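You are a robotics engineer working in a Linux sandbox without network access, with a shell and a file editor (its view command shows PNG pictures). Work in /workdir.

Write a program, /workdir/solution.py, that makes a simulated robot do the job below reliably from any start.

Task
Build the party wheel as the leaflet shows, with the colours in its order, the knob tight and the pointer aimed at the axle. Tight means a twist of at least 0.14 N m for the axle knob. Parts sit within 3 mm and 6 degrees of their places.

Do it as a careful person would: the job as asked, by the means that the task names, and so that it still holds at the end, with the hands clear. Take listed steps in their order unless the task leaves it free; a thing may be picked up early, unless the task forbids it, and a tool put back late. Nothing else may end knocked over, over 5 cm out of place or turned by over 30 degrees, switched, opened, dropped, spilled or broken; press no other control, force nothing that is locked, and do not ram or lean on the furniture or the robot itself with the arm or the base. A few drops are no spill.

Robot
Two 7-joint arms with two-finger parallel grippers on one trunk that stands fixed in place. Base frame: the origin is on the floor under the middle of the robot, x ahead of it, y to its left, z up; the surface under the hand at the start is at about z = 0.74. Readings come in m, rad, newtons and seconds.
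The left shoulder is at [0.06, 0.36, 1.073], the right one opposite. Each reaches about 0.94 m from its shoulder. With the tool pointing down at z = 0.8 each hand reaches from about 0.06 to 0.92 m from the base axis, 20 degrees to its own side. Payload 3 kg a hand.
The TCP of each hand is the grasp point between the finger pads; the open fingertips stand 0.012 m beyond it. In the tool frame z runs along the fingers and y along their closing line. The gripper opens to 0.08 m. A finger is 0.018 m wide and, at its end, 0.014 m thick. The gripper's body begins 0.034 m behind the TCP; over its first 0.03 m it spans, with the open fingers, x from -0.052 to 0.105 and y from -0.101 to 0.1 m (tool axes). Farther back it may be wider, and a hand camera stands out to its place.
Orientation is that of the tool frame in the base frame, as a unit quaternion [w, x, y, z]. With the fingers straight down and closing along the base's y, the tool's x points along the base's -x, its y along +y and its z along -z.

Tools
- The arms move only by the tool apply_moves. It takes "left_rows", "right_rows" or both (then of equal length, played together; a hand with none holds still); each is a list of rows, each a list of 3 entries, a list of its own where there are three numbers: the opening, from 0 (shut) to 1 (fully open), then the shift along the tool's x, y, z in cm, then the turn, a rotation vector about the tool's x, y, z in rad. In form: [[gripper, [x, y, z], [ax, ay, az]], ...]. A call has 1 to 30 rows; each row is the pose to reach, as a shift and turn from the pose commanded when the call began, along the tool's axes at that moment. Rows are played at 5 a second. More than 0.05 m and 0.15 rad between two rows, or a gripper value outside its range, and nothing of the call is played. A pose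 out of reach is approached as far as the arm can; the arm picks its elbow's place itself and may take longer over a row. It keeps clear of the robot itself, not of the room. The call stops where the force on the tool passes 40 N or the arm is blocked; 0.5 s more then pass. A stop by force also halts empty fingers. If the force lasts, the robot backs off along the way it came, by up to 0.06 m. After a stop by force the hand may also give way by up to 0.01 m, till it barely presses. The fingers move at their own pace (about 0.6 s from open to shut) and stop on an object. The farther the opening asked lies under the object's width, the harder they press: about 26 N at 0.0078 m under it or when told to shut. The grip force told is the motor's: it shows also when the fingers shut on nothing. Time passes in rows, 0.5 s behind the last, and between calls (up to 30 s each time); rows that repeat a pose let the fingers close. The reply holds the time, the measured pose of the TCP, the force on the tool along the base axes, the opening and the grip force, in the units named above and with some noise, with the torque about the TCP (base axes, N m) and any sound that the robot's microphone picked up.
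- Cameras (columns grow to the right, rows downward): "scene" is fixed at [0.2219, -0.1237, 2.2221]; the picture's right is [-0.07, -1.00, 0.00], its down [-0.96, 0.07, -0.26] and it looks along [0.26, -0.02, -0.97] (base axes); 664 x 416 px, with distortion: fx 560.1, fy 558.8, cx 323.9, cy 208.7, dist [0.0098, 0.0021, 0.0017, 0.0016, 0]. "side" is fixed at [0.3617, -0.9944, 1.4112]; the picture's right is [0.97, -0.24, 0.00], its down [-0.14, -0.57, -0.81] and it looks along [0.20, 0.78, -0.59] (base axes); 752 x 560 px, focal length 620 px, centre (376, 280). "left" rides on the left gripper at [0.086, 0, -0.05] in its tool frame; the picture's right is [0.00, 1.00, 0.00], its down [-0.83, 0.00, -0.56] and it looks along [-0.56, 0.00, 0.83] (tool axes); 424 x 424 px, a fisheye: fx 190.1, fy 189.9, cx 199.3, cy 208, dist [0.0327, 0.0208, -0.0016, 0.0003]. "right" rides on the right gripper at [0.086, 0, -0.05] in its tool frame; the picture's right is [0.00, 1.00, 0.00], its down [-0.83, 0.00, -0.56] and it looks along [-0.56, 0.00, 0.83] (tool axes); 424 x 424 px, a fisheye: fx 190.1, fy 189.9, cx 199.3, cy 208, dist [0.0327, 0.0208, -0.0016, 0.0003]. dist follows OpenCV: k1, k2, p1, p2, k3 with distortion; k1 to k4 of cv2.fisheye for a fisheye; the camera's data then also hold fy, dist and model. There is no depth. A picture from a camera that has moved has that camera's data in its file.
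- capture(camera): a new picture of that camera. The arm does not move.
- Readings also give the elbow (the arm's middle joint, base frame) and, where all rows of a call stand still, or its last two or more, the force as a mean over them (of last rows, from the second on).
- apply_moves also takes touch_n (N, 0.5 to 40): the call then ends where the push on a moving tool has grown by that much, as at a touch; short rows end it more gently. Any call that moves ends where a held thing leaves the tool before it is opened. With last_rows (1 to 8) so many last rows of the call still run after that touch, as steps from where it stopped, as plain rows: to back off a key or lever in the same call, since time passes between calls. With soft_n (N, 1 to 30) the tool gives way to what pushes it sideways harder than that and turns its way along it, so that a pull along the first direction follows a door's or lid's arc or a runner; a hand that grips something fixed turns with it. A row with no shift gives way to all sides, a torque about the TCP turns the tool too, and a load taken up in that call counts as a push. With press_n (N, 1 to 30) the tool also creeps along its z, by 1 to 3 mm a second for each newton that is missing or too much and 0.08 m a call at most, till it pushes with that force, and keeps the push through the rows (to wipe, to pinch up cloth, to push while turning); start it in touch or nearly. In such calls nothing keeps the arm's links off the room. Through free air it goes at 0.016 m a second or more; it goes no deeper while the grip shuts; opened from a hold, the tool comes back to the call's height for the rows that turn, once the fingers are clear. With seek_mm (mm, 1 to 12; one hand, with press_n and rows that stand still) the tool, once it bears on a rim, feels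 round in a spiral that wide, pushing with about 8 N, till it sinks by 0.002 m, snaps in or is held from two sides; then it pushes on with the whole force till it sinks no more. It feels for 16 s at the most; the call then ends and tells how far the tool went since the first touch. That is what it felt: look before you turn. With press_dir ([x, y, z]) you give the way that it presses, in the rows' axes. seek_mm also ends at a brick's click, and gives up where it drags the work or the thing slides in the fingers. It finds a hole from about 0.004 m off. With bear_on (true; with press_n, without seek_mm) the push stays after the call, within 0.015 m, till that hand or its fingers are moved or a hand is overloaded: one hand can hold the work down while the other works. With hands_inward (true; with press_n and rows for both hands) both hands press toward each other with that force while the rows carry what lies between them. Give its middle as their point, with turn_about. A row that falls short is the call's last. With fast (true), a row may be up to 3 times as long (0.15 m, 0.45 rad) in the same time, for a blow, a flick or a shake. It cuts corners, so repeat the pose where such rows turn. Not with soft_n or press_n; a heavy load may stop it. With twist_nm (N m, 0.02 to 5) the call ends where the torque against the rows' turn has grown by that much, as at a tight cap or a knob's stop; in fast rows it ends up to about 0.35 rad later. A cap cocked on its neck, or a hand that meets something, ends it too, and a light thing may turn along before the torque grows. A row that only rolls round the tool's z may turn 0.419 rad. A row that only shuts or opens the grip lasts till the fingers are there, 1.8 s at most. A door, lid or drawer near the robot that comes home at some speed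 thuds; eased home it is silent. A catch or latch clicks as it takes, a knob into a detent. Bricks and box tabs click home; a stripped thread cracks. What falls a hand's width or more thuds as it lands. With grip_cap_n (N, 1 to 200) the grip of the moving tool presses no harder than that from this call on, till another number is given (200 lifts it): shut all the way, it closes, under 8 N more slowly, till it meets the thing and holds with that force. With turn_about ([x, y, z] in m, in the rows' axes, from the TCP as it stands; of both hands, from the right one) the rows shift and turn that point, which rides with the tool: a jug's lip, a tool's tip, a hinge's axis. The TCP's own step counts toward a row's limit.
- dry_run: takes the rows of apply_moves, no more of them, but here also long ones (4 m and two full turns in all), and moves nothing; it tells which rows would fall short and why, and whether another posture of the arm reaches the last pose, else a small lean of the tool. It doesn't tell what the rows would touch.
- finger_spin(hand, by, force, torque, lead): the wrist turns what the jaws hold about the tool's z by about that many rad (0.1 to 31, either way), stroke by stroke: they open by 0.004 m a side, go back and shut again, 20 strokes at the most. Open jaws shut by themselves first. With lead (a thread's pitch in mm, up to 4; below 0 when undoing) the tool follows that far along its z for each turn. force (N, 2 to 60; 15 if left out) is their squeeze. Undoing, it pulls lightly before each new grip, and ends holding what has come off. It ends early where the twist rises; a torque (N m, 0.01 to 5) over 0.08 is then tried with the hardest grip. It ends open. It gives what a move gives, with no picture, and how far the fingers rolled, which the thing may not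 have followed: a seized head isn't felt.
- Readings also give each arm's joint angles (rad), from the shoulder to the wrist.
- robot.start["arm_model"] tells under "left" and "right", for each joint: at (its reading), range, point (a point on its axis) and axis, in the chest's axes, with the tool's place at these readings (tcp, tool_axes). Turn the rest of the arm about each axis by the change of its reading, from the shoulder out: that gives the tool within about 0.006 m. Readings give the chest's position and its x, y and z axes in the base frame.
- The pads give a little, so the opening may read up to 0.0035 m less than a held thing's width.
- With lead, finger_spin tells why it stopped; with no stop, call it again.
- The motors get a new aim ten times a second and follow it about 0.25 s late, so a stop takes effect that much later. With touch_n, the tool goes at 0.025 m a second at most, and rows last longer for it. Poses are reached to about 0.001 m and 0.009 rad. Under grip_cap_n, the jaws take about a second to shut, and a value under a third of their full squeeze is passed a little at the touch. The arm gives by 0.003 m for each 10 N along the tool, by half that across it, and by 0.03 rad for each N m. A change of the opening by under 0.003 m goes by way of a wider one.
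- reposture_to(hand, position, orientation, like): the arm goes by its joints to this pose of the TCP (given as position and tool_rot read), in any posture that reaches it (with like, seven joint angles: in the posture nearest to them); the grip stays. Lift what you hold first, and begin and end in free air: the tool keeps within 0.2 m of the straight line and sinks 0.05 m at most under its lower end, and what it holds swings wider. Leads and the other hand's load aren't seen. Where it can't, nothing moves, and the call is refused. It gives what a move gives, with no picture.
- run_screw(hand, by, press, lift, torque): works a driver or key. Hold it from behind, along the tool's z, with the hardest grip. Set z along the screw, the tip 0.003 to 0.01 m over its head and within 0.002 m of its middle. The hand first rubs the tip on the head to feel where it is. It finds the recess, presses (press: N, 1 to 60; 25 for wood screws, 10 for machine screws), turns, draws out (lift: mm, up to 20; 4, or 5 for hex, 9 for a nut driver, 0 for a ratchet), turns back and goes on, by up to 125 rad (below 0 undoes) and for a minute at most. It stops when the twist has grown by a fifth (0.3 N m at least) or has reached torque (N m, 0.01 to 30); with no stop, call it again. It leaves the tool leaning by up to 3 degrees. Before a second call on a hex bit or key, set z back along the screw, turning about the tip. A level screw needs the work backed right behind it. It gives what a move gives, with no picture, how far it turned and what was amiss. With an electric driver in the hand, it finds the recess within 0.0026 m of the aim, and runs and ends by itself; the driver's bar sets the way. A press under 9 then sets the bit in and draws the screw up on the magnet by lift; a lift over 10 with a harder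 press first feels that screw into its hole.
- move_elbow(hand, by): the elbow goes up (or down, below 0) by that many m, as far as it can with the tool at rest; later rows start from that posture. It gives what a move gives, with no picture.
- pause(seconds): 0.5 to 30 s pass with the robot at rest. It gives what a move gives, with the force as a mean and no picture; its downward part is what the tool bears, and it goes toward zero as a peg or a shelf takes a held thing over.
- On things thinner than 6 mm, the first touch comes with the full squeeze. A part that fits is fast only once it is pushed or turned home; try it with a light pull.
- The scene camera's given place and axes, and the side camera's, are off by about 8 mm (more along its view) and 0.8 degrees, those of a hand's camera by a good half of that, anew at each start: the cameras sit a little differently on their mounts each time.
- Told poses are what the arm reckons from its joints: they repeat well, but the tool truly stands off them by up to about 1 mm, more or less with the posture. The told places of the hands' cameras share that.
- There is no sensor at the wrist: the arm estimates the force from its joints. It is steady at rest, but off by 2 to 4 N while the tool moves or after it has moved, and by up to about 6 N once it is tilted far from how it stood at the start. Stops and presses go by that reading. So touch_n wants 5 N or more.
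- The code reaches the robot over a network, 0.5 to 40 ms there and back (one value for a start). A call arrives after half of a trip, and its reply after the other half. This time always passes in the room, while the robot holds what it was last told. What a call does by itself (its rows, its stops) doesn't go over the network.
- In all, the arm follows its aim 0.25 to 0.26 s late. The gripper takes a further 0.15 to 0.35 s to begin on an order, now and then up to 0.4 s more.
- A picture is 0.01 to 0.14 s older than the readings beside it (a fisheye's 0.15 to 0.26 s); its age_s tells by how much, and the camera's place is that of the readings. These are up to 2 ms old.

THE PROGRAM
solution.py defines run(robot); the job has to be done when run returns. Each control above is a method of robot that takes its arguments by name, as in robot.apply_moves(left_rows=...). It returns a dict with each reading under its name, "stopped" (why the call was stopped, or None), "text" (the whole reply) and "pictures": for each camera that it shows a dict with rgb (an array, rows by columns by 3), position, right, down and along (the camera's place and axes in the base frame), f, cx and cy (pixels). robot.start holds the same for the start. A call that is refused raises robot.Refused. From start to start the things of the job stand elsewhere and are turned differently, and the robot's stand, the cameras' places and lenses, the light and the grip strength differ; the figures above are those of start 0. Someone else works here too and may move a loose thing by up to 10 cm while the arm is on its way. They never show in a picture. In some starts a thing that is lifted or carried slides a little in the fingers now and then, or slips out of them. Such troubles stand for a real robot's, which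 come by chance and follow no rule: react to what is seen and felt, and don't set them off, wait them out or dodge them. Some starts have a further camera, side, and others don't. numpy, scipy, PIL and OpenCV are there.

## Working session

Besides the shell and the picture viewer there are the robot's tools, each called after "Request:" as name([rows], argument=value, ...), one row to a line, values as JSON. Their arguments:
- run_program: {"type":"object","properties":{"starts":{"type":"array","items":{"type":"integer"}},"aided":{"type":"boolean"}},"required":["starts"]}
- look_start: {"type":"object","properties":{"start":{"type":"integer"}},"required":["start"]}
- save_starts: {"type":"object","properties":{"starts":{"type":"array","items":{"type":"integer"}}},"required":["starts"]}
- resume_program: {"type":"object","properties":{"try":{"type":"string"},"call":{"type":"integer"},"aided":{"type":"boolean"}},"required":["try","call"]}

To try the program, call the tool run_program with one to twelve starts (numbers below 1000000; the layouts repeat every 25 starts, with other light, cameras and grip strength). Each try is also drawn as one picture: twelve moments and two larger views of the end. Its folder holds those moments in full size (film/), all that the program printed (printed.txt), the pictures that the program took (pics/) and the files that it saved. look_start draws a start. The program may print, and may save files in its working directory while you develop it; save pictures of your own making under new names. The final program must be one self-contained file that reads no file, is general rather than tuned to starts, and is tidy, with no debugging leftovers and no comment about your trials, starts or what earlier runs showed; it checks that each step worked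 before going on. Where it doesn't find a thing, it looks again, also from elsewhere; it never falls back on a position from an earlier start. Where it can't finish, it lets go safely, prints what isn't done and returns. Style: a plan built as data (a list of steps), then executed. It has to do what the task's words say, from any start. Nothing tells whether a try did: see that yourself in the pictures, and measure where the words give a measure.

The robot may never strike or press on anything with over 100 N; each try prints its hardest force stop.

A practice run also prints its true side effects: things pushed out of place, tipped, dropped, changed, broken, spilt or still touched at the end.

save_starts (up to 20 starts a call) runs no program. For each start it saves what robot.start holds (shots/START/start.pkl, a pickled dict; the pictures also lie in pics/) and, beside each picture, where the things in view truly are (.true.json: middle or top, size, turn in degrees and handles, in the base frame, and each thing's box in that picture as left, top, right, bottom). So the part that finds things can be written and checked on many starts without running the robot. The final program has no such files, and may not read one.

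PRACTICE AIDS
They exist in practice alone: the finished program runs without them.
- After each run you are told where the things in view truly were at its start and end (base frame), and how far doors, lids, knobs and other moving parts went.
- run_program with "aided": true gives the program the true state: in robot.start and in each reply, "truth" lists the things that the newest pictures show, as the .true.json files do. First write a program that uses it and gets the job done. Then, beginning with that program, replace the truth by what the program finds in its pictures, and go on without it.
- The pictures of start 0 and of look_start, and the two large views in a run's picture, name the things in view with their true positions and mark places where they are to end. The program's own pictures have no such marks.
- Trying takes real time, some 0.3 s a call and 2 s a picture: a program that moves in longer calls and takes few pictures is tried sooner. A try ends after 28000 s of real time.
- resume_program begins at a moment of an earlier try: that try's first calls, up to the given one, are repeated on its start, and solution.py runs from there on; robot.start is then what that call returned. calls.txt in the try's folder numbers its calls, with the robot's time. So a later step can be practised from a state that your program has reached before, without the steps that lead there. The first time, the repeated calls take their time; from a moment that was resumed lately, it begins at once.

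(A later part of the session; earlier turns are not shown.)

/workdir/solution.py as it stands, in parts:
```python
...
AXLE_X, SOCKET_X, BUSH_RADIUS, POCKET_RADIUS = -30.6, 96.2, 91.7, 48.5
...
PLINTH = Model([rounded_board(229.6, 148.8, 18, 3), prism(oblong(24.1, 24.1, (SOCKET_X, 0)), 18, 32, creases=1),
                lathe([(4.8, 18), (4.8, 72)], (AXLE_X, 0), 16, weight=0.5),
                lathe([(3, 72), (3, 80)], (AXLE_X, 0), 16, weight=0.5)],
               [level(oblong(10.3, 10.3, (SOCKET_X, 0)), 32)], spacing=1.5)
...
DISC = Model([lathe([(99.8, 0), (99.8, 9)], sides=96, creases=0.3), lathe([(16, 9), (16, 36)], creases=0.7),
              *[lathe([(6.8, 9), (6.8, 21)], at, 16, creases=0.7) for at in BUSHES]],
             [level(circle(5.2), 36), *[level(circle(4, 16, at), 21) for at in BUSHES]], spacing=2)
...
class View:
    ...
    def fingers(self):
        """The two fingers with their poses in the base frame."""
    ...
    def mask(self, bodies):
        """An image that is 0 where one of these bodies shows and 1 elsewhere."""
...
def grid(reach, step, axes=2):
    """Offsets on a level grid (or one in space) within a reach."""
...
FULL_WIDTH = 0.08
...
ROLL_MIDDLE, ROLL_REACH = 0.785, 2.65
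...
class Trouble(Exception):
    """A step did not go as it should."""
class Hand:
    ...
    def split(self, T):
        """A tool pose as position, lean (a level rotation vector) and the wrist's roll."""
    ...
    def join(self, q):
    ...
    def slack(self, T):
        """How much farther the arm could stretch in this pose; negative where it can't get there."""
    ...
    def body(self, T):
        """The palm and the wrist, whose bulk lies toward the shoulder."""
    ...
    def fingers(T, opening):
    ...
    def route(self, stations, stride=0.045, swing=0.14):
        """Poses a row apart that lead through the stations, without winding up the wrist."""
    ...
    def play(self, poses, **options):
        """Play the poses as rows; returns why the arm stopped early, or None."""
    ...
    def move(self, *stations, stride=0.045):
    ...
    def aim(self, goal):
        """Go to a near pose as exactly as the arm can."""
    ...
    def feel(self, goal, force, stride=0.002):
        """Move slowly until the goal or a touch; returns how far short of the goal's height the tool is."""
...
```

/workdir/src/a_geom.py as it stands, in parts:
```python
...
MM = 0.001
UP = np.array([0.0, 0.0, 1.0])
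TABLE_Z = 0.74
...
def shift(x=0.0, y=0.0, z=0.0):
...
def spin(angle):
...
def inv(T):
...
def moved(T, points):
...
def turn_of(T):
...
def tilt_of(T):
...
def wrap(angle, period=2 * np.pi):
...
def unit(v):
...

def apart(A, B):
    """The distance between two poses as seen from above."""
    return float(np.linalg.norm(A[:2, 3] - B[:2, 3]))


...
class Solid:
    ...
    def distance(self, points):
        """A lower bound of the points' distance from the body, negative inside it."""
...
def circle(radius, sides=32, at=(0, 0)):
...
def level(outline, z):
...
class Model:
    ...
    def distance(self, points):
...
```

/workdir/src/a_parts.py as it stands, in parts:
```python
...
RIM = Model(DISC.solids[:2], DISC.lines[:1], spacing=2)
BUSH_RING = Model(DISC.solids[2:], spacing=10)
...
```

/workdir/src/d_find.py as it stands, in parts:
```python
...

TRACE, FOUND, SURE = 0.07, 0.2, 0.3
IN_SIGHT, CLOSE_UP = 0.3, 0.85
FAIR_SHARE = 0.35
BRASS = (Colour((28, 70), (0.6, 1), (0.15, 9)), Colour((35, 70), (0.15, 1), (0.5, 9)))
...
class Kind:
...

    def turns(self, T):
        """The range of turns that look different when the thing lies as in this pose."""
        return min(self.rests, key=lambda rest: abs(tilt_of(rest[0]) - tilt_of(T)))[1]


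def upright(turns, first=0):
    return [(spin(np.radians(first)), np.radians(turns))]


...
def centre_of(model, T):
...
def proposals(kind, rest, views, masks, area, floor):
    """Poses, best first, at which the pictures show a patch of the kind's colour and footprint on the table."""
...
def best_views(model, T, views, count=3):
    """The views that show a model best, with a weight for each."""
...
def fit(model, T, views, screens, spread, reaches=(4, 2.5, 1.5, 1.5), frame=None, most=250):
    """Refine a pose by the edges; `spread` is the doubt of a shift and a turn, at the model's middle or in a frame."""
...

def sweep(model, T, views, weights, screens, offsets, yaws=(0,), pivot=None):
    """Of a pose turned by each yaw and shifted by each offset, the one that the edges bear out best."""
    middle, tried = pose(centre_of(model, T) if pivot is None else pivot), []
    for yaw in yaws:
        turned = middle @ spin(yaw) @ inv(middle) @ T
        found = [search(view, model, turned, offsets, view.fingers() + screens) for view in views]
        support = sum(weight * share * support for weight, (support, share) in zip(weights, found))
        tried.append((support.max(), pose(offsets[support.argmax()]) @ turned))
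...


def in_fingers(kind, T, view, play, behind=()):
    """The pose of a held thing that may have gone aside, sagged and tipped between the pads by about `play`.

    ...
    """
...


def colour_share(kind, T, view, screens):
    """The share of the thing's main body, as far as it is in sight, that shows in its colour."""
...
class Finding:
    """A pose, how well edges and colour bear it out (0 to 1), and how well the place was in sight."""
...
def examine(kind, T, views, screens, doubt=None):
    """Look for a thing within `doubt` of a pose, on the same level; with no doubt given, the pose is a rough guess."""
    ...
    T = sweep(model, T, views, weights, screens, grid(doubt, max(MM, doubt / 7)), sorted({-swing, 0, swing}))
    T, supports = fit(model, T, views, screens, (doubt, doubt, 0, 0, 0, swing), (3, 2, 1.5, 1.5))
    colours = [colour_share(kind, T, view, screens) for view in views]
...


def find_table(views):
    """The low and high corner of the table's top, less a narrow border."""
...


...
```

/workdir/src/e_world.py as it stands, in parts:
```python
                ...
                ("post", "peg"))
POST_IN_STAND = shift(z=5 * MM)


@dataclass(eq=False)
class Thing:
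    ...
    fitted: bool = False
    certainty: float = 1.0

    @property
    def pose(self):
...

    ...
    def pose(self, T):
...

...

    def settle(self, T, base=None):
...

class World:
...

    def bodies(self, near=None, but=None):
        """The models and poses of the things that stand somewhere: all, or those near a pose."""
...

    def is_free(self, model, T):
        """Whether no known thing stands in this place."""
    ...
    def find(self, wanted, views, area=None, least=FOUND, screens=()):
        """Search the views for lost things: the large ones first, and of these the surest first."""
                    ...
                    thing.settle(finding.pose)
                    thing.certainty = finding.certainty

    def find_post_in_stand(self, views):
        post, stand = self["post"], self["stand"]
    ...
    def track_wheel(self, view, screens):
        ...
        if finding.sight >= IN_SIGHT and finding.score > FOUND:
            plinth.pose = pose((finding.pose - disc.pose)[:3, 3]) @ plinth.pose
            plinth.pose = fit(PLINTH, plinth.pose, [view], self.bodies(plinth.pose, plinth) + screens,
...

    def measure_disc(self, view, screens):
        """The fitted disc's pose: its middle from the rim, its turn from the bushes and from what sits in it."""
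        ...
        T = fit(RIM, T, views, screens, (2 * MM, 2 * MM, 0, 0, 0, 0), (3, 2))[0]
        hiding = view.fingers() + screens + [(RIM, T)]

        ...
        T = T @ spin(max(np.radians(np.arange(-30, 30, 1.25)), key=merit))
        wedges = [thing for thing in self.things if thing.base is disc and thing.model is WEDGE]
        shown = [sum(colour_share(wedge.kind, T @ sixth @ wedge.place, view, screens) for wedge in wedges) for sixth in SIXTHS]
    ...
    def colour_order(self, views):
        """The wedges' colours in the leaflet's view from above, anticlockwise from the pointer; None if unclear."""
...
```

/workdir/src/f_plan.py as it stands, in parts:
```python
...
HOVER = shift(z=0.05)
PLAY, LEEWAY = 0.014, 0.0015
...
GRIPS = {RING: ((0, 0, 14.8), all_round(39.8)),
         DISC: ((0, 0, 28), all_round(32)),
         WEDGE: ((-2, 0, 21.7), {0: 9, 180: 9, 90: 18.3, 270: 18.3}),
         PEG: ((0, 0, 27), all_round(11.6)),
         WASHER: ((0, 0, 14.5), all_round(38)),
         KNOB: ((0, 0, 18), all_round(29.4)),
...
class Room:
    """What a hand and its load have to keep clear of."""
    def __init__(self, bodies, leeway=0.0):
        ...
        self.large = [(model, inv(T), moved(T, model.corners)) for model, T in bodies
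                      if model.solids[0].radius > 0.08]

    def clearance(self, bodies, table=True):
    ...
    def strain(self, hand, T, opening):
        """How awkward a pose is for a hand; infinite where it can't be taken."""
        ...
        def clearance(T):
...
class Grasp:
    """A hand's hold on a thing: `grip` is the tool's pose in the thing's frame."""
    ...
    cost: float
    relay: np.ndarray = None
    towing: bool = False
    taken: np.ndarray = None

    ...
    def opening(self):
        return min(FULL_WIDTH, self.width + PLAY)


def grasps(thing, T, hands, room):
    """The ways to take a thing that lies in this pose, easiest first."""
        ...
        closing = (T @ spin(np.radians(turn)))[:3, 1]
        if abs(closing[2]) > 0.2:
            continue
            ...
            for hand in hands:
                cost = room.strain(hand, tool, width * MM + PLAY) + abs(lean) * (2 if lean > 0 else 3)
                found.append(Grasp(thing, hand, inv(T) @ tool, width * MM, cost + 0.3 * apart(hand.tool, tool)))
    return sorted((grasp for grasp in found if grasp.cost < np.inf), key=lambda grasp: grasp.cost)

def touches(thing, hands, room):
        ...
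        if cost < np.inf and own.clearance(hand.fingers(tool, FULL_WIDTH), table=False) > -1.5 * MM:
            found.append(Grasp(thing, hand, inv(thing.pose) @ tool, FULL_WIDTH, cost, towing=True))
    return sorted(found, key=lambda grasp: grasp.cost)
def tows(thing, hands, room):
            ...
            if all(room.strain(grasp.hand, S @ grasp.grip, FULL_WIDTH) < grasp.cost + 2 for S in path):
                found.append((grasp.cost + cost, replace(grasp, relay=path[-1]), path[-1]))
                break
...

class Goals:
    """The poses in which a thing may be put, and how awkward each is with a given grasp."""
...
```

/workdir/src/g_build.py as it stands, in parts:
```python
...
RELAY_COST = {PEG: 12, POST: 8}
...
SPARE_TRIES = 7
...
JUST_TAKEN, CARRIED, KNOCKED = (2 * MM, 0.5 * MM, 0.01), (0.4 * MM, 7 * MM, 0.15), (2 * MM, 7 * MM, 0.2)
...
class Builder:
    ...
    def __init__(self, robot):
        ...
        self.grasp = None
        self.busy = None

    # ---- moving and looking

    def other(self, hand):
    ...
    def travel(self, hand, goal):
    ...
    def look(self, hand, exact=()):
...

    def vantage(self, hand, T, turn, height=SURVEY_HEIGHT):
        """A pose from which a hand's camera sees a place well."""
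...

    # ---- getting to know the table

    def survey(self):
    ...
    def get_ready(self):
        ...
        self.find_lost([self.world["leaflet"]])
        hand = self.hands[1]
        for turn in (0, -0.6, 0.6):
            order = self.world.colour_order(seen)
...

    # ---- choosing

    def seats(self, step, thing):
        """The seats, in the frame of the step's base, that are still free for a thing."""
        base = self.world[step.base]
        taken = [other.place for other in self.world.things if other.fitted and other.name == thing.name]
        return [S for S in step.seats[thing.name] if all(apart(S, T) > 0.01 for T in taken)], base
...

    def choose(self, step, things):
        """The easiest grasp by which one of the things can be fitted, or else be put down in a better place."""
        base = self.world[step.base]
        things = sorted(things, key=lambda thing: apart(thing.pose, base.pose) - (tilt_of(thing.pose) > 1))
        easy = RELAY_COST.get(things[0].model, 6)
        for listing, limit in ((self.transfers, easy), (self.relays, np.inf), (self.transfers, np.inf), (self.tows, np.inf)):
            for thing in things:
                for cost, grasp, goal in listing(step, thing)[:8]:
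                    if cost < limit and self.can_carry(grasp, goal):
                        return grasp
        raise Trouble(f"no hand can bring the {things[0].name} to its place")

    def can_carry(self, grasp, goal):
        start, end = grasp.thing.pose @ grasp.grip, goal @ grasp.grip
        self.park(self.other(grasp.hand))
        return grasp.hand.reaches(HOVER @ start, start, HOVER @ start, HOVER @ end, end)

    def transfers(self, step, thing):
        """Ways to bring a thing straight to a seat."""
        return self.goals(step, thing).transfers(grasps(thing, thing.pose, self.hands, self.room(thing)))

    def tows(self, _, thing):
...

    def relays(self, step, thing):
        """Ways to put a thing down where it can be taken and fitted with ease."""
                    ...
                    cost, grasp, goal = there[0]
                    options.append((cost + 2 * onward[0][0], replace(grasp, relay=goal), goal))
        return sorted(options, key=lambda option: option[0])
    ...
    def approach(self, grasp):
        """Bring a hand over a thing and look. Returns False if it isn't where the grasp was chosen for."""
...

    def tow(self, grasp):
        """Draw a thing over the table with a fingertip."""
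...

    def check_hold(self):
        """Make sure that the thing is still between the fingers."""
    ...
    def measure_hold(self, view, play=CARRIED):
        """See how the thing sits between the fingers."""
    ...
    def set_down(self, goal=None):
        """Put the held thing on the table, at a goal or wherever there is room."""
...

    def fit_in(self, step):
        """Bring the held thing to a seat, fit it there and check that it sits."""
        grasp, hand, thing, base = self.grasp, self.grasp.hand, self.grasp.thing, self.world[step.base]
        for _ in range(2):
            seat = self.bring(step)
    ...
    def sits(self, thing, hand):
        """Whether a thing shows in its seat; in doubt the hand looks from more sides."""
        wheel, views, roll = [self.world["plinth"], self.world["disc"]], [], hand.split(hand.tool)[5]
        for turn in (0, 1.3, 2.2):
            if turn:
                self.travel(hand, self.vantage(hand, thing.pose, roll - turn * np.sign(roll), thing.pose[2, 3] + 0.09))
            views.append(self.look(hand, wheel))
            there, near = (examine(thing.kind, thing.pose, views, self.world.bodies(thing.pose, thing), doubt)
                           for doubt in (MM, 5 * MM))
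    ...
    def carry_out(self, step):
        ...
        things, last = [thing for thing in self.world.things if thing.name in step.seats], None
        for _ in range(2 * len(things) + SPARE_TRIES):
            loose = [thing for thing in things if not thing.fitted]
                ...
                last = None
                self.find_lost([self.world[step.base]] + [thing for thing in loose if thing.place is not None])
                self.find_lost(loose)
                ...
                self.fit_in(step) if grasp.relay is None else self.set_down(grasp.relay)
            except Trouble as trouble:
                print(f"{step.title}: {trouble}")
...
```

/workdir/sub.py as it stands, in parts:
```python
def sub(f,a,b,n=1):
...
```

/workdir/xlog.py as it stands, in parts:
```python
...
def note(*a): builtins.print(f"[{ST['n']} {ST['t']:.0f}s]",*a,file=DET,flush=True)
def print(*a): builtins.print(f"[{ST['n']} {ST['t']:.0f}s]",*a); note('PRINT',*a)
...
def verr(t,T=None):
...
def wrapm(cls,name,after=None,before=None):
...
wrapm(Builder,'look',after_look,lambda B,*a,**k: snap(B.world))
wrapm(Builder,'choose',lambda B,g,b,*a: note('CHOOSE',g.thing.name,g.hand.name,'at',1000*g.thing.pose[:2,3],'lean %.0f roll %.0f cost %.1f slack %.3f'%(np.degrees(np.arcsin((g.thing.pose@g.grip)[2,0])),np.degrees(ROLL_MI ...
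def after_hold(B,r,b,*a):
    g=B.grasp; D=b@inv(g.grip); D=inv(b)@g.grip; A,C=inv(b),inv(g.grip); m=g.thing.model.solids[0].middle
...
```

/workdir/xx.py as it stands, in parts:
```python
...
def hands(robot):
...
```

```bash
cd /workdir && cat >> sub.py <<'EOF'
def block(f,a,b,new):
    f=f if '/' in f or f.startswith(('p1','x','dev')) else 'src/'+f
    s=open(f).read(); i=s.index(a); j=s.index(b,i) if b else len(s); open(f,'w').write(s[:i]+new+s[j:])
EOF
cat > xtmp.py <<'EOF'
from sub import sub, block
# ---- finding
block('d_find.py','def sweep(','def in_fingers(','''def sweep(model, T, views, weights, screens, offsets, yaws=(0,), slants=((0, 0, 0),), pivot=None):
    """Of a pose turned by each yaw, slanted and shifted by each offset, the one that the edges bear out best."""
    middle, tried = pose(centre_of(model, T) if pivot is None else pivot), []
    for yaw, slant in itertools.product(yaws, slants):
        turned = middle @ pose(turn=slant) @ spin(yaw) @ inv(middle) @ T
        found = [search(view, model, turned, offsets, view.fingers() + screens) for view in views]
        support = sum(weight * share * support for weight, (support, share) in zip(weights, found))
        tried.append((support.max(), pose(offsets[support.argmax()]) @ turned))
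    return max(tried, key=lambda t: t[0])[1]


def best_turn(model, T, view, screens, reach, pivot):
    """A pose turned round a point as the picture bears out best; no turn is preferred."""
    def turned(yaw):
        return pose(pivot) @ spin(yaw) @ pose(-pivot) @ T

    def merit(yaw):
        return search(view, model, turned(yaw), grid(0, 1), screens, 300)[0][0] - 0.04 * min(abs(yaw) / 0.05, 1)

    return turned(max(np.linspace(-reach, reach, 49), key=merit))


''')
block('d_find.py','''    T, supports = fit(model, T, views, screens, (doubt, doubt, 0, 0, 0, swing)''','def find_table','''    return judge(kind, T, views, weights, screens, (doubt, doubt, 0, 0, 0, swing))


def examine_fallen(kind, T, views, screens):
    """Look for a thing near a rough guess; it may lie higher or lower, and aslant."""
    model, turns = kind.model, kind.turns(T)
    views, weights = best_views(model, T, views, 4)
    if len(views) < 2:
        return Finding(T)
    ways = level(np.r_[[(0, 0)], circle(1, 6)], 0)
    rounds = [(12 * MM, np.arange(-turns / 2, turns / 2 + 1e-6, 0.2), ways[:1]),
              (9 * MM, (-0.2, 0, 0.2), np.r_[0.25 * ways, 0.5 * ways[1:]]),
              (4 * MM, (-0.08, 0, 0.08), 0.12 * ways)]
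    for reach, yaws, slants in rounds:
        T = sweep(model, T, views, weights, screens, grid(reach, reach / 4, axes=3), yaws if turns else (0,), slants)
    aslant = judge(kind, T, views, weights, screens, (3 * MM, 3 * MM, 3 * MM, 0.1, 0.1, 0.1))
    flat = examine(kind, kind.at_rest(aslant.pose), views, screens, 5 * MM)
    return flat if flat.score > 0.85 * aslant.score else aslant


def judge(kind, T, views, weights, screens, spread):
    """Refine a pose and tell how well the views bear it out."""
    T, supports = fit(kind.model, T, views, screens, spread, (3, 2, 1.5, 1.5))
    colours = [colour_share(kind, T, view, screens) for view in views]
    shares = np.array([search(view, kind.model, T, grid(0, 1), view.fingers() + screens)[1] for view in views])
    sight = weights * shares + 1e-9
    edges = np.average(supports, weights=sight) * min(1.0, 3 * shares.max())
    return Finding(T, edges * min(1.0, np.average(colours, weights=sight) / FAIR_SHARE), sight.max(), edges)


''')
block('d_find.py','''    def turns(self, T):''','def upright','''    def nearest_rest(self, T):
        return min(self.rests, key=lambda rest: abs(tilt_of(rest[0]) - tilt_of(T)))

    def turns(self, T):
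        """The range of turns that look different when the thing lies as in this pose."""
        return self.nearest_rest(T)[1]

    def at_rest(self, T):
        """The pose on the table that is nearest to this one."""
        rest, middle = self.nearest_rest(T)[0], pose(centre_of(self.model, T))
        axis = UP if tilt_of(rest) < 0.1 else unit(T[:3, 2] * (1, 1, 0))
        T = middle @ swung(T[:3, 2], axis) @ inv(middle) @ T
        if tilt_of(rest) > 0.1:
            T = T @ spin(-wrap(np.arctan2(T[2, 0], T[2, 1]), np.pi / 2))
        return shift(z=TABLE_Z - moved(T, self.model.corners)[:, 2].min()) @ T


''')
sub('a_geom.py','''def apart(A, B):''','''def swung(a, b):
    """The least turn that takes one direction to another."""
    return pose(turn=unit(np.cross(a, b)) * np.arccos(np.clip(unit(a) @ unit(b), -1, 1)))


def apart(A, B):''')
# ---- world
block('e_world.py','''    def bodies(self''','    def is_free','''    def standing(self):
        return [thing for thing in self.things if not (thing.lost or thing.held)]

    def bodies(self, near=None, but=None):
        """The models and poses of the things that stand somewhere: all, or those near a pose."""
        return [(thing.model, thing.pose) for thing in self.standing() if thing is not but
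                and (near is None or apart(near, thing.pose) < 0.2 + thing.model.solids[0].radius)]

''')
sub('e_world.py','''    def find_post_in_stand(''','''    def find_fallen(self, thing, views, area):
        """Search for a thing that may have come down anywhere: on the table, on the plinth or on the wheel."""
        kind = thing.kind
        alike = [(other.model, other.pose) for other in self.standing() if other.kind.colours is kind.colours]
        printed = [(other.model, other.pose) for other in self.standing() if other.name == "leaflet"]
        if kind.colours is BRASS and not self["disc"].lost:
            alike.append((BUSH_RING, self["disc"].pose))
        masks, findings = [view.mask(alike + printed) for view in views], []
        for floor, (rest, _) in itertools.product(FLOORS, kind.rests):
            for T in proposals(kind, rest, views, masks, area, TABLE_Z + floor)[:2]:
                finding = examine_fallen(kind, T, views, self.bodies(T))
                middle = centre_of(kind.model, finding.pose)[None]
                if middle[0, 2] > TABLE_Z and all(model.distance(moved(inv(S), middle))[0] > 2 * MM for model, S in alike):
                    findings.append(finding)
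        best = max(findings, key=lambda finding: finding.certainty, default=Finding(None))
        if best.certainty > 0.25:
            thing.settle(best.pose)

    def find_post_in_stand(''')
sub('e_world.py','''POST_IN_STAND = shift(z=5 * MM)
''','''POST_IN_STAND = shift(z=5 * MM)
FLOORS = np.array([0, 18, 42]) * MM
''')
sub('e_world.py','''                    thing.certainty = finding.certainty
''','')
sub('e_world.py','''    certainty: float = 1.0
''','')
block('e_world.py','''            plinth.pose = pose((finding.pose - disc.pose)''','''    def measure_disc''','''            axle, hiding = finding.pose[:3, 3], [(DISC, finding.pose), *screens]
            T = pose((axle - moved(plinth.pose, (AXLE_X * MM, 0, 0))) * (1, 1, 0)) @ plinth.pose
            T = best_turn(PLINTH, T, view, view.fingers() + hiding, 0.5, axle)
            plinth.pose = fit(PLINTH, T, [view], hiding, (0.5 * MM, 0.5 * MM, 0, 0, 0, 0.01), frame=finding.pose)[0]
            disc.pose = finding.pose

''')
block('e_world.py','''        hiding = view.fingers() + screens + [(RIM, T)]''','''        wedges = [''','''        T = best_turn(marks, T, view, view.fingers() + screens + [(RIM, T)], np.pi / 6, T[:3, 3])
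''')
# ---- planning
sub('f_plan.py','''    relay: np.ndarray = None
    towing: bool = False
''','''    play: float = PLAY
''')
sub('f_plan.py','return min(FULL_WIDTH, self.width + PLAY)','return min(FULL_WIDTH, self.width + self.play)')
sub('f_plan.py','FULL_WIDTH, cost, towing=True))','FULL_WIDTH, cost))')
sub('f_plan.py','(grasp.cost + cost, replace(grasp, relay=path[-1]), path[-1])','(grasp.cost + cost, grasp, path[-1])')
sub('f_plan.py','if model.solids[0].radius > 0.08]','if model.solids[0].radius > 0.03]')
sub('f_plan.py','if abs(closing[2]) > 0.2:','if abs(closing[2]) > 0.36:')
sub('f_plan.py','''                cost = room.strain(hand, tool, width * MM + PLAY) + abs(lean) * (2 if lean > 0 else 3)
                found.append(Grasp(thing, hand, inv(T) @ tool, width * MM, cost + 0.3 * apart(hand.tool, tool)))
''','''                cost = (room.strain(hand, tool, width * MM + play) + abs(lean) * (2 if lean > 0 else 3)
                        + 4 * abs(closing[2]) + 0.3 * apart(hand.tool, tool))
                found.append(Grasp(thing, hand, inv(T) @ tool, width * MM, cost, play))
    if play == PLAY and all(grasp.cost == np.inf for grasp in found):
        return grasps(thing, T, hands, room, PLAY / 2)
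''')
sub('f_plan.py','def grasps(thing, T, hands, room):','def grasps(thing, T, hands, room, play=PLAY):')
sub('f_plan.py','''class Goals:''','''def hauls(thing, handle, wheel, others, hands):
    """(cost, grasp, goal) for sliding the wheel by a part on its axle, away from a thing that lies too close to it."""
    def slid(S, but=None):
        return [(part.model, S @ part.pose) for part in wheel if part is not but]

    around, raised = Room(others + [(thing.model, thing.pose)]), shift(z=4 * MM if handle.model is DISC else 0)
    holds = grasps(handle, raised @ handle.pose, hands, Room(others + slid(np.eye(4), handle)))[:6]
    wanted, found = min(0.015, around.clearance(slid(np.eye(4))[:2], table=False) - MM), []
    for way in level(circle(0.01, 16), 0):
        for k in range(1, 14):
            S = pose(k * way)
            axle = (S @ handle.pose)[:2, 3]
            if around.clearance(slid(S)[:2], table=False) < wanted or (np.abs(axle - (0.55, -0.1)) > (0.15, 0.3)).any():
                break
            picks = grasps(thing, thing.pose, hands, Room(others + slid(S))) if k % 4 == 1 and k > 1 else []
            for hold in holds if picks else []:
                if around.strain(hold.hand, S @ raised @ handle.pose @ hold.grip, hold.opening) < np.inf:
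                    grip = inv(handle.pose) @ raised @ handle.pose @ hold.grip
                    found.append((hold.cost + picks[0].cost + 0.4 * k, replace(hold, grip=grip), S @ handle.pose))
                    break
    return sorted(found, key=lambda haul: haul[0])


class Goals:''')
# ---- builder
block('g_build.py','    def vantage','    # ---- getting to know','''    def look_at(self, hand, T, roll, height=0.2, back=0.0, exact=()):
        """Look at a place from above, with the hand drawn back toward its camera's side."""
        room, position = self.room(), np.array([*T[:2, 3], TABLE_Z + height])
        position += back * hand.join([*position, 0, 0, roll])[:3, 0]
        for _ in range(20):
            tool = hand.join([*position, 0, 0, roll])
            if (hand.slack(tool) > 0.04 and position[0] > 0.3
                    and room.clearance(hand.body(tool) + hand.fingers(tool, FULL_WIDTH)) > 0.025):
                break
            position[:2] += 0.02 * unit(np.array([0.5, 0.2 * hand.side]) - position[:2])
        hand.opening = FULL_WIDTH
        self.travel(hand, tool)
        return self.look(hand, exact)

''')
block('g_build.py','''        hand = self.hands[1]
        for turn in (0, -0.6''','''    # ---- choosing''','''        for roll in (-0.8, -1.4, -0.2, None):
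            order = self.world.colour_order(seen)
            if order or roll is None:
                break
            seen = [self.look_at(self.hands[1], self.world["leaflet"].pose @ shift(-0.1, -0.12), roll)]
        if not order:
            raise Trouble("the leaflet can't be read")
        return order

    def find_lost(self, things):
        """Look for lost things: where each was last, then round the wheel, then all over the table."""
        world = self.world
        for thing in things:
            if thing.lost and thing.place is not None:
                last, hand = thing.pose, self.hands[int(thing.pose[1, 3] < 0.05)]
                views = [self.look_at(hand, last, -0.8, back=0.03)]
                world.find([thing], views, world.around(last, 0.2), PLAIN)
                if thing.lost:
                    views += [self.look_at(hand, last, roll, back=0.03) for roll in (-2.4, 1.0)]
                    self.search(thing, views, world.around(last, 0.22))
                if thing.lost and not world["plinth"].lost:
                    axle = world["plinth"].pose @ shift(AXLE_X * MM)
                    views += [self.look_at(self.hands[1], axle, roll, 0.15, 0.16) for roll in np.linspace(2.4, -2.4, 6)]
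                    self.search(thing, views, world.around(axle, 0.25))
        if any(thing.lost for thing in things):
            views = sum(self.survey().values(), [])
            world.find(world.things, views)
            for thing in things:
                self.search(thing, views, world.table)
        missing = [thing.name for thing in things if thing.lost]
        if missing:
            raise Trouble(f"not found: {', '.join(missing)}")

    def search(self, thing, views, area):
        """Search views for a lost thing: first at rest on the table, then as one that has fallen."""
        self.world.find([thing], views, area, PLAIN if thing.model in GRIPS else FOUND)
        if thing.lost and thing.model in GRIPS:
            self.world.find_fallen(thing, views, area)

''')
sub('d_find.py','TRACE, FOUND, SURE = 0.07, 0.2, 0.3','TRACE, FOUND, SURE, PLAIN = 0.07, 0.2, 0.3, 0.42')
block('g_build.py','    def choose','    def can_carry','''    def choose(self, step, things):
        """The easiest way to fit one of the things, or else to bring it to a better place: (act, grasp, goal)."""
        base = self.world[step.base]
        things = sorted(things, key=lambda thing: (thing.pose[2, 3] < TABLE_Z + 0.01,
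                                                   apart(thing.pose, base.pose) - (tilt_of(thing.pose) > 1)))
        options = ((self.transfers, self.fit_in, RELAY_COST.get(things[0].model, 6)), (self.relays, self.relay, np.inf),
                   (self.transfers, self.fit_in, np.inf), (self.tows, self.tow, np.inf), (self.hauls, self.haul, np.inf))
        for (listing, act, limit), thing in itertools.product(options, things):
            ways = [way for way in listing(step, thing) if way[0] < limit and not self.has_failed(way[1])]
            for _, grasp, goal in ways[:8]:
                if self.can_carry(grasp, goal):
                    return act, grasp, goal
        things[0].lost = True
        raise Trouble(f"no hand can bring the {things[0].name} to its place")

    def has_failed(self, grasp):
        """Whether the fingers have twice failed to take a thing with about this pose of the hand."""
        steps = [inv(tool) @ grasp.thing.pose @ grasp.grip for tool in self.failures]
        return sum(np.linalg.norm(S[:3, 3]) < 0.012 and np.linalg.norm(turn_of(S)) < 0.4 for S in steps) > 1

''')
sub('g_build.py','''        self.busy = None
''','''        self.busy = None
        self.failures = []
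''')
sub('g_build.py','''    def relays(''','''    def hauls(self, _, thing):
        world = self.world
        if not world["disc"].fitted:
            return []
        wheel = [world["plinth"], world["disc"]] + [part for part in world.things if part.fitted and part.name != "disc"]
        handle = next(world[name] for name in ("knob", "washer", "disc") if world[name].fitted)
        others = [(other.model, other.pose) for other in world.standing() if other not in wheel and other is not thing]
        return hauls(thing, handle, wheel, others, self.hands)

    def relays(''')
sub('g_build.py','(cost + 2 * onward[0][0], replace(grasp, relay=goal), goal)','(cost + 2 * onward[0][0], grasp, goal)')
block('g_build.py','    def tow(self','    def check_hold','''    def tow(self, _, grasp, goal):
        """Draw a thing over the table with a fingertip."""
        thing, hand, tool = grasp.thing, grasp.hand, grasp.thing.pose @ grasp.grip
        hand.move(shift(z=0.008) @ tool, stride=0.02)
        if hand.feel(shift(z=-3 * MM) @ tool, 6) > 8 * MM:
            self.failures.append(tool)
            raise Trouble(f"the finger met something on its way to the {thing.name}")
        hand.play(hand.route([pose((goal - thing.pose)[:3, 3]) @ hand.tool], 0.005),
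                  press_n=8, press_dir=(-hand.tool[2, :3]).tolist())
        thing.settle(hand.tool @ inv(grasp.grip))
        thing.lost = True
        hand.move(HOVER @ hand.tool, stride=0.017)

    def haul(self, _, grasp, goal):
        """Slide the wheel over the table by a part on its axle."""
        hand, plinth, way = grasp.hand, self.world["plinth"], pose((goal - grasp.thing.pose)[:3, 3])
        self.close_on(grasp)
        start = hand.tool
        hand.play(hand.route([way @ start], 0.005))
        plinth.pose = pose((hand.tool - start)[:3, 3] * (1, 1, 0)) @ plinth.pose
        hand.grip(grasp.opening)
        hand.move(HOVER @ hand.tool, stride=0.017)
        self.look_at(hand, grasp.thing.pose, hand.split(hand.tool)[5])

    def relay(self, _, grasp, goal):
        """Take a thing and put it down in a better place."""
        self.pick(grasp)
        self.set_down(goal)

    def close_on(self, grasp):
        """Lower the fingers round a thing and shut them."""
        thing, hand, tool = grasp.thing, grasp.hand, grasp.thing.pose @ grasp.grip
        hand.move(shift(z=0.035) @ tool)
        if grasp.play < PLAY:
            hand.aim(shift(z=0.025) @ tool)
        if hand.feel(tool, 10, 0.005) < 2.5 * MM:
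            hand.grip(0)
            if -4 * MM < hand.width - grasp.width < 2.5 * MM:
                return
            hand.grip(grasp.opening)
        self.failures.append(tool)
        thing.lost = not thing.fitted
        raise Trouble(f"the fingers did not close on the {thing.name} as they should")

    def pick(self, grasp):
        """Take a thing and lift it. The pads set it square between them."""
        thing, hand, tool = grasp.thing, grasp.hand, grasp.thing.pose @ grasp.grip
        self.close_on(grasp)
        axes = thing.pose[:3, :2] @ circle(1, 24 if len(GRIPS[thing.model][1]) > 4 else 4).T
        square = swung(inv(tool)[:3, :3] @ axes[:, (tool[:3, 1] @ axes).argmax()], np.array([0, 1, 0]))
        grasp.grip = grasp.grip @ inv(square) @ pose((inv(tool) @ hand.tool)[:3, 3] * (1, 0, 1))
        self.grasp, thing.held = grasp, True
        at_rest = thing.base or np.allclose(thing.pose, thing.kind.at_rest(thing.pose), atol=0.002)
        self.measure_hold(hand.look(), JUST_TAKEN if at_rest else KNOCKED)
        grasp.taken = grasp.grip
        hand.move(HOVER @ tool, stride=0.017)
        self.check_hold()

''')
sub('g_build.py','''    def fit_in(self, step):
        """Bring the held thing to a seat, fit it there and check that it sits."""
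        grasp, hand, thing, base = self.grasp, self.grasp.hand, self.grasp.thing, self.world[step.base]
''','''    def fit_in(self, step, grasp, _):
        """Take a thing, bring it to a seat, fit it there and check that it sits."""
        hand, thing, base = grasp.hand, grasp.thing, self.world[step.base]
        self.pick(grasp)
''')
block('g_build.py','''        for turn in (0, 1.3, 2.2):''','''            there, near =''','''        for turn in (0, 1.3, 2.2):
            views.append(self.look_at(hand, thing.pose, roll - turn * np.sign(roll), thing.pose[2, 3] - TABLE_Z + 0.09)
                         if turn else self.look(hand, wheel))
''')
block('g_build.py','''                self.find_lost([self.world[step.base]] + [thing''','''            except Trouble as trouble:''','''                self.find_lost([base, *loose])
                act, grasp, goal = self.choose(step, loose)
                if grasp.thing.model is DISC and not grasp.thing.fitted:
                    self.look_at(grasp.hand, base.pose, 0, 0.12, exact=[base])
                if self.approach(grasp):
                    act(step, grasp, goal)
''')
sub('g_build.py','''        for _ in range(2 * len(things) + SPARE_TRIES):''','''        base = self.world[step.base]
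        for _ in range(2 * len(things) + SPARE_TRIES):''')
block('xlog.py',"wrapm(Builder,'choose'","def after_hold",'''def after_choose(B,r,b,*a):
    act,g,goal=r
    note('CHOOSE',act.__name__,g.thing.name,g.hand.name,'at',1000*(g.thing.pose[:3,3]-TABLE_Z*UP),'lean %.0f roll %.0f cost %.1f slack %.3f'%(np.degrees(np.arcsin((g.thing.pose@g.grip)[2,0])),np.degrees(ROLL_MIDDLE+g.hand.split(g.thing.pose@g.grip)[5]),g.cost,g.hand.slack(g.thing.pose@g.grip)),'to',1000*goal[:2,3])
    if act.__name__ in('tow','haul'): print(act.__name__,g.thing.name)
wrapm(Builder,'choose',after_choose)
wrapm(Builder,'find_lost',lambda B,r,b,T: [print('found',t.name,1000*(t.pose[:3,3]-TABLE_Z*UP),'tilt %.0f'%np.degrees(tilt_of(t.pose)),verr(t)) for t in b if ST['n']>23],lambda B,T:[t for t in T if t.lost])
''')
EOF
python xtmp.py && grep -n "vantage\|\.relay\b\|towing" src/*.py; sed -n '/def carry_out/,$p' src/g_build.py; ./mk.sh xlog.py; python -m pyflakes solution.py 2>&1 | head
```

```text
src/g_build.py:170:        options = ((self.transfers, self.fit_in, RELAY_COST.get(things[0].model, 6)), (self.relays, self.relay, np.inf),
    def carry_out(self, step):
        """Fit all parts of a step, with a few tries to spare."""
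        things, last = [thing for thing in self.world.things if thing.name in step.seats], None
        base = self.world[step.base]
        for _ in range(2 * len(things) + SPARE_TRIES):
            loose = [thing for thing in things if not thing.fitted]
            if not loose:
                return
            try:
                if last:
                    self.recover()
                last = None
                self.find_lost([base, *loose])
                act, grasp, goal = self.choose(step, loose)
                if grasp.thing.model is DISC and not grasp.thing.fitted:
                    self.look_at(grasp.hand, base.pose, 0, 0.12, exact=[base])
                if self.approach(grasp):
                    act(step, grasp, goal)
            except Trouble as trouble:
                print(f"{step.title}: {trouble}")
                last = trouble
        if not all(thing.fitted for thing in things):
            raise Trouble(str(last or "the parts keep moving"))
python3.13: No module named pyflakes
```

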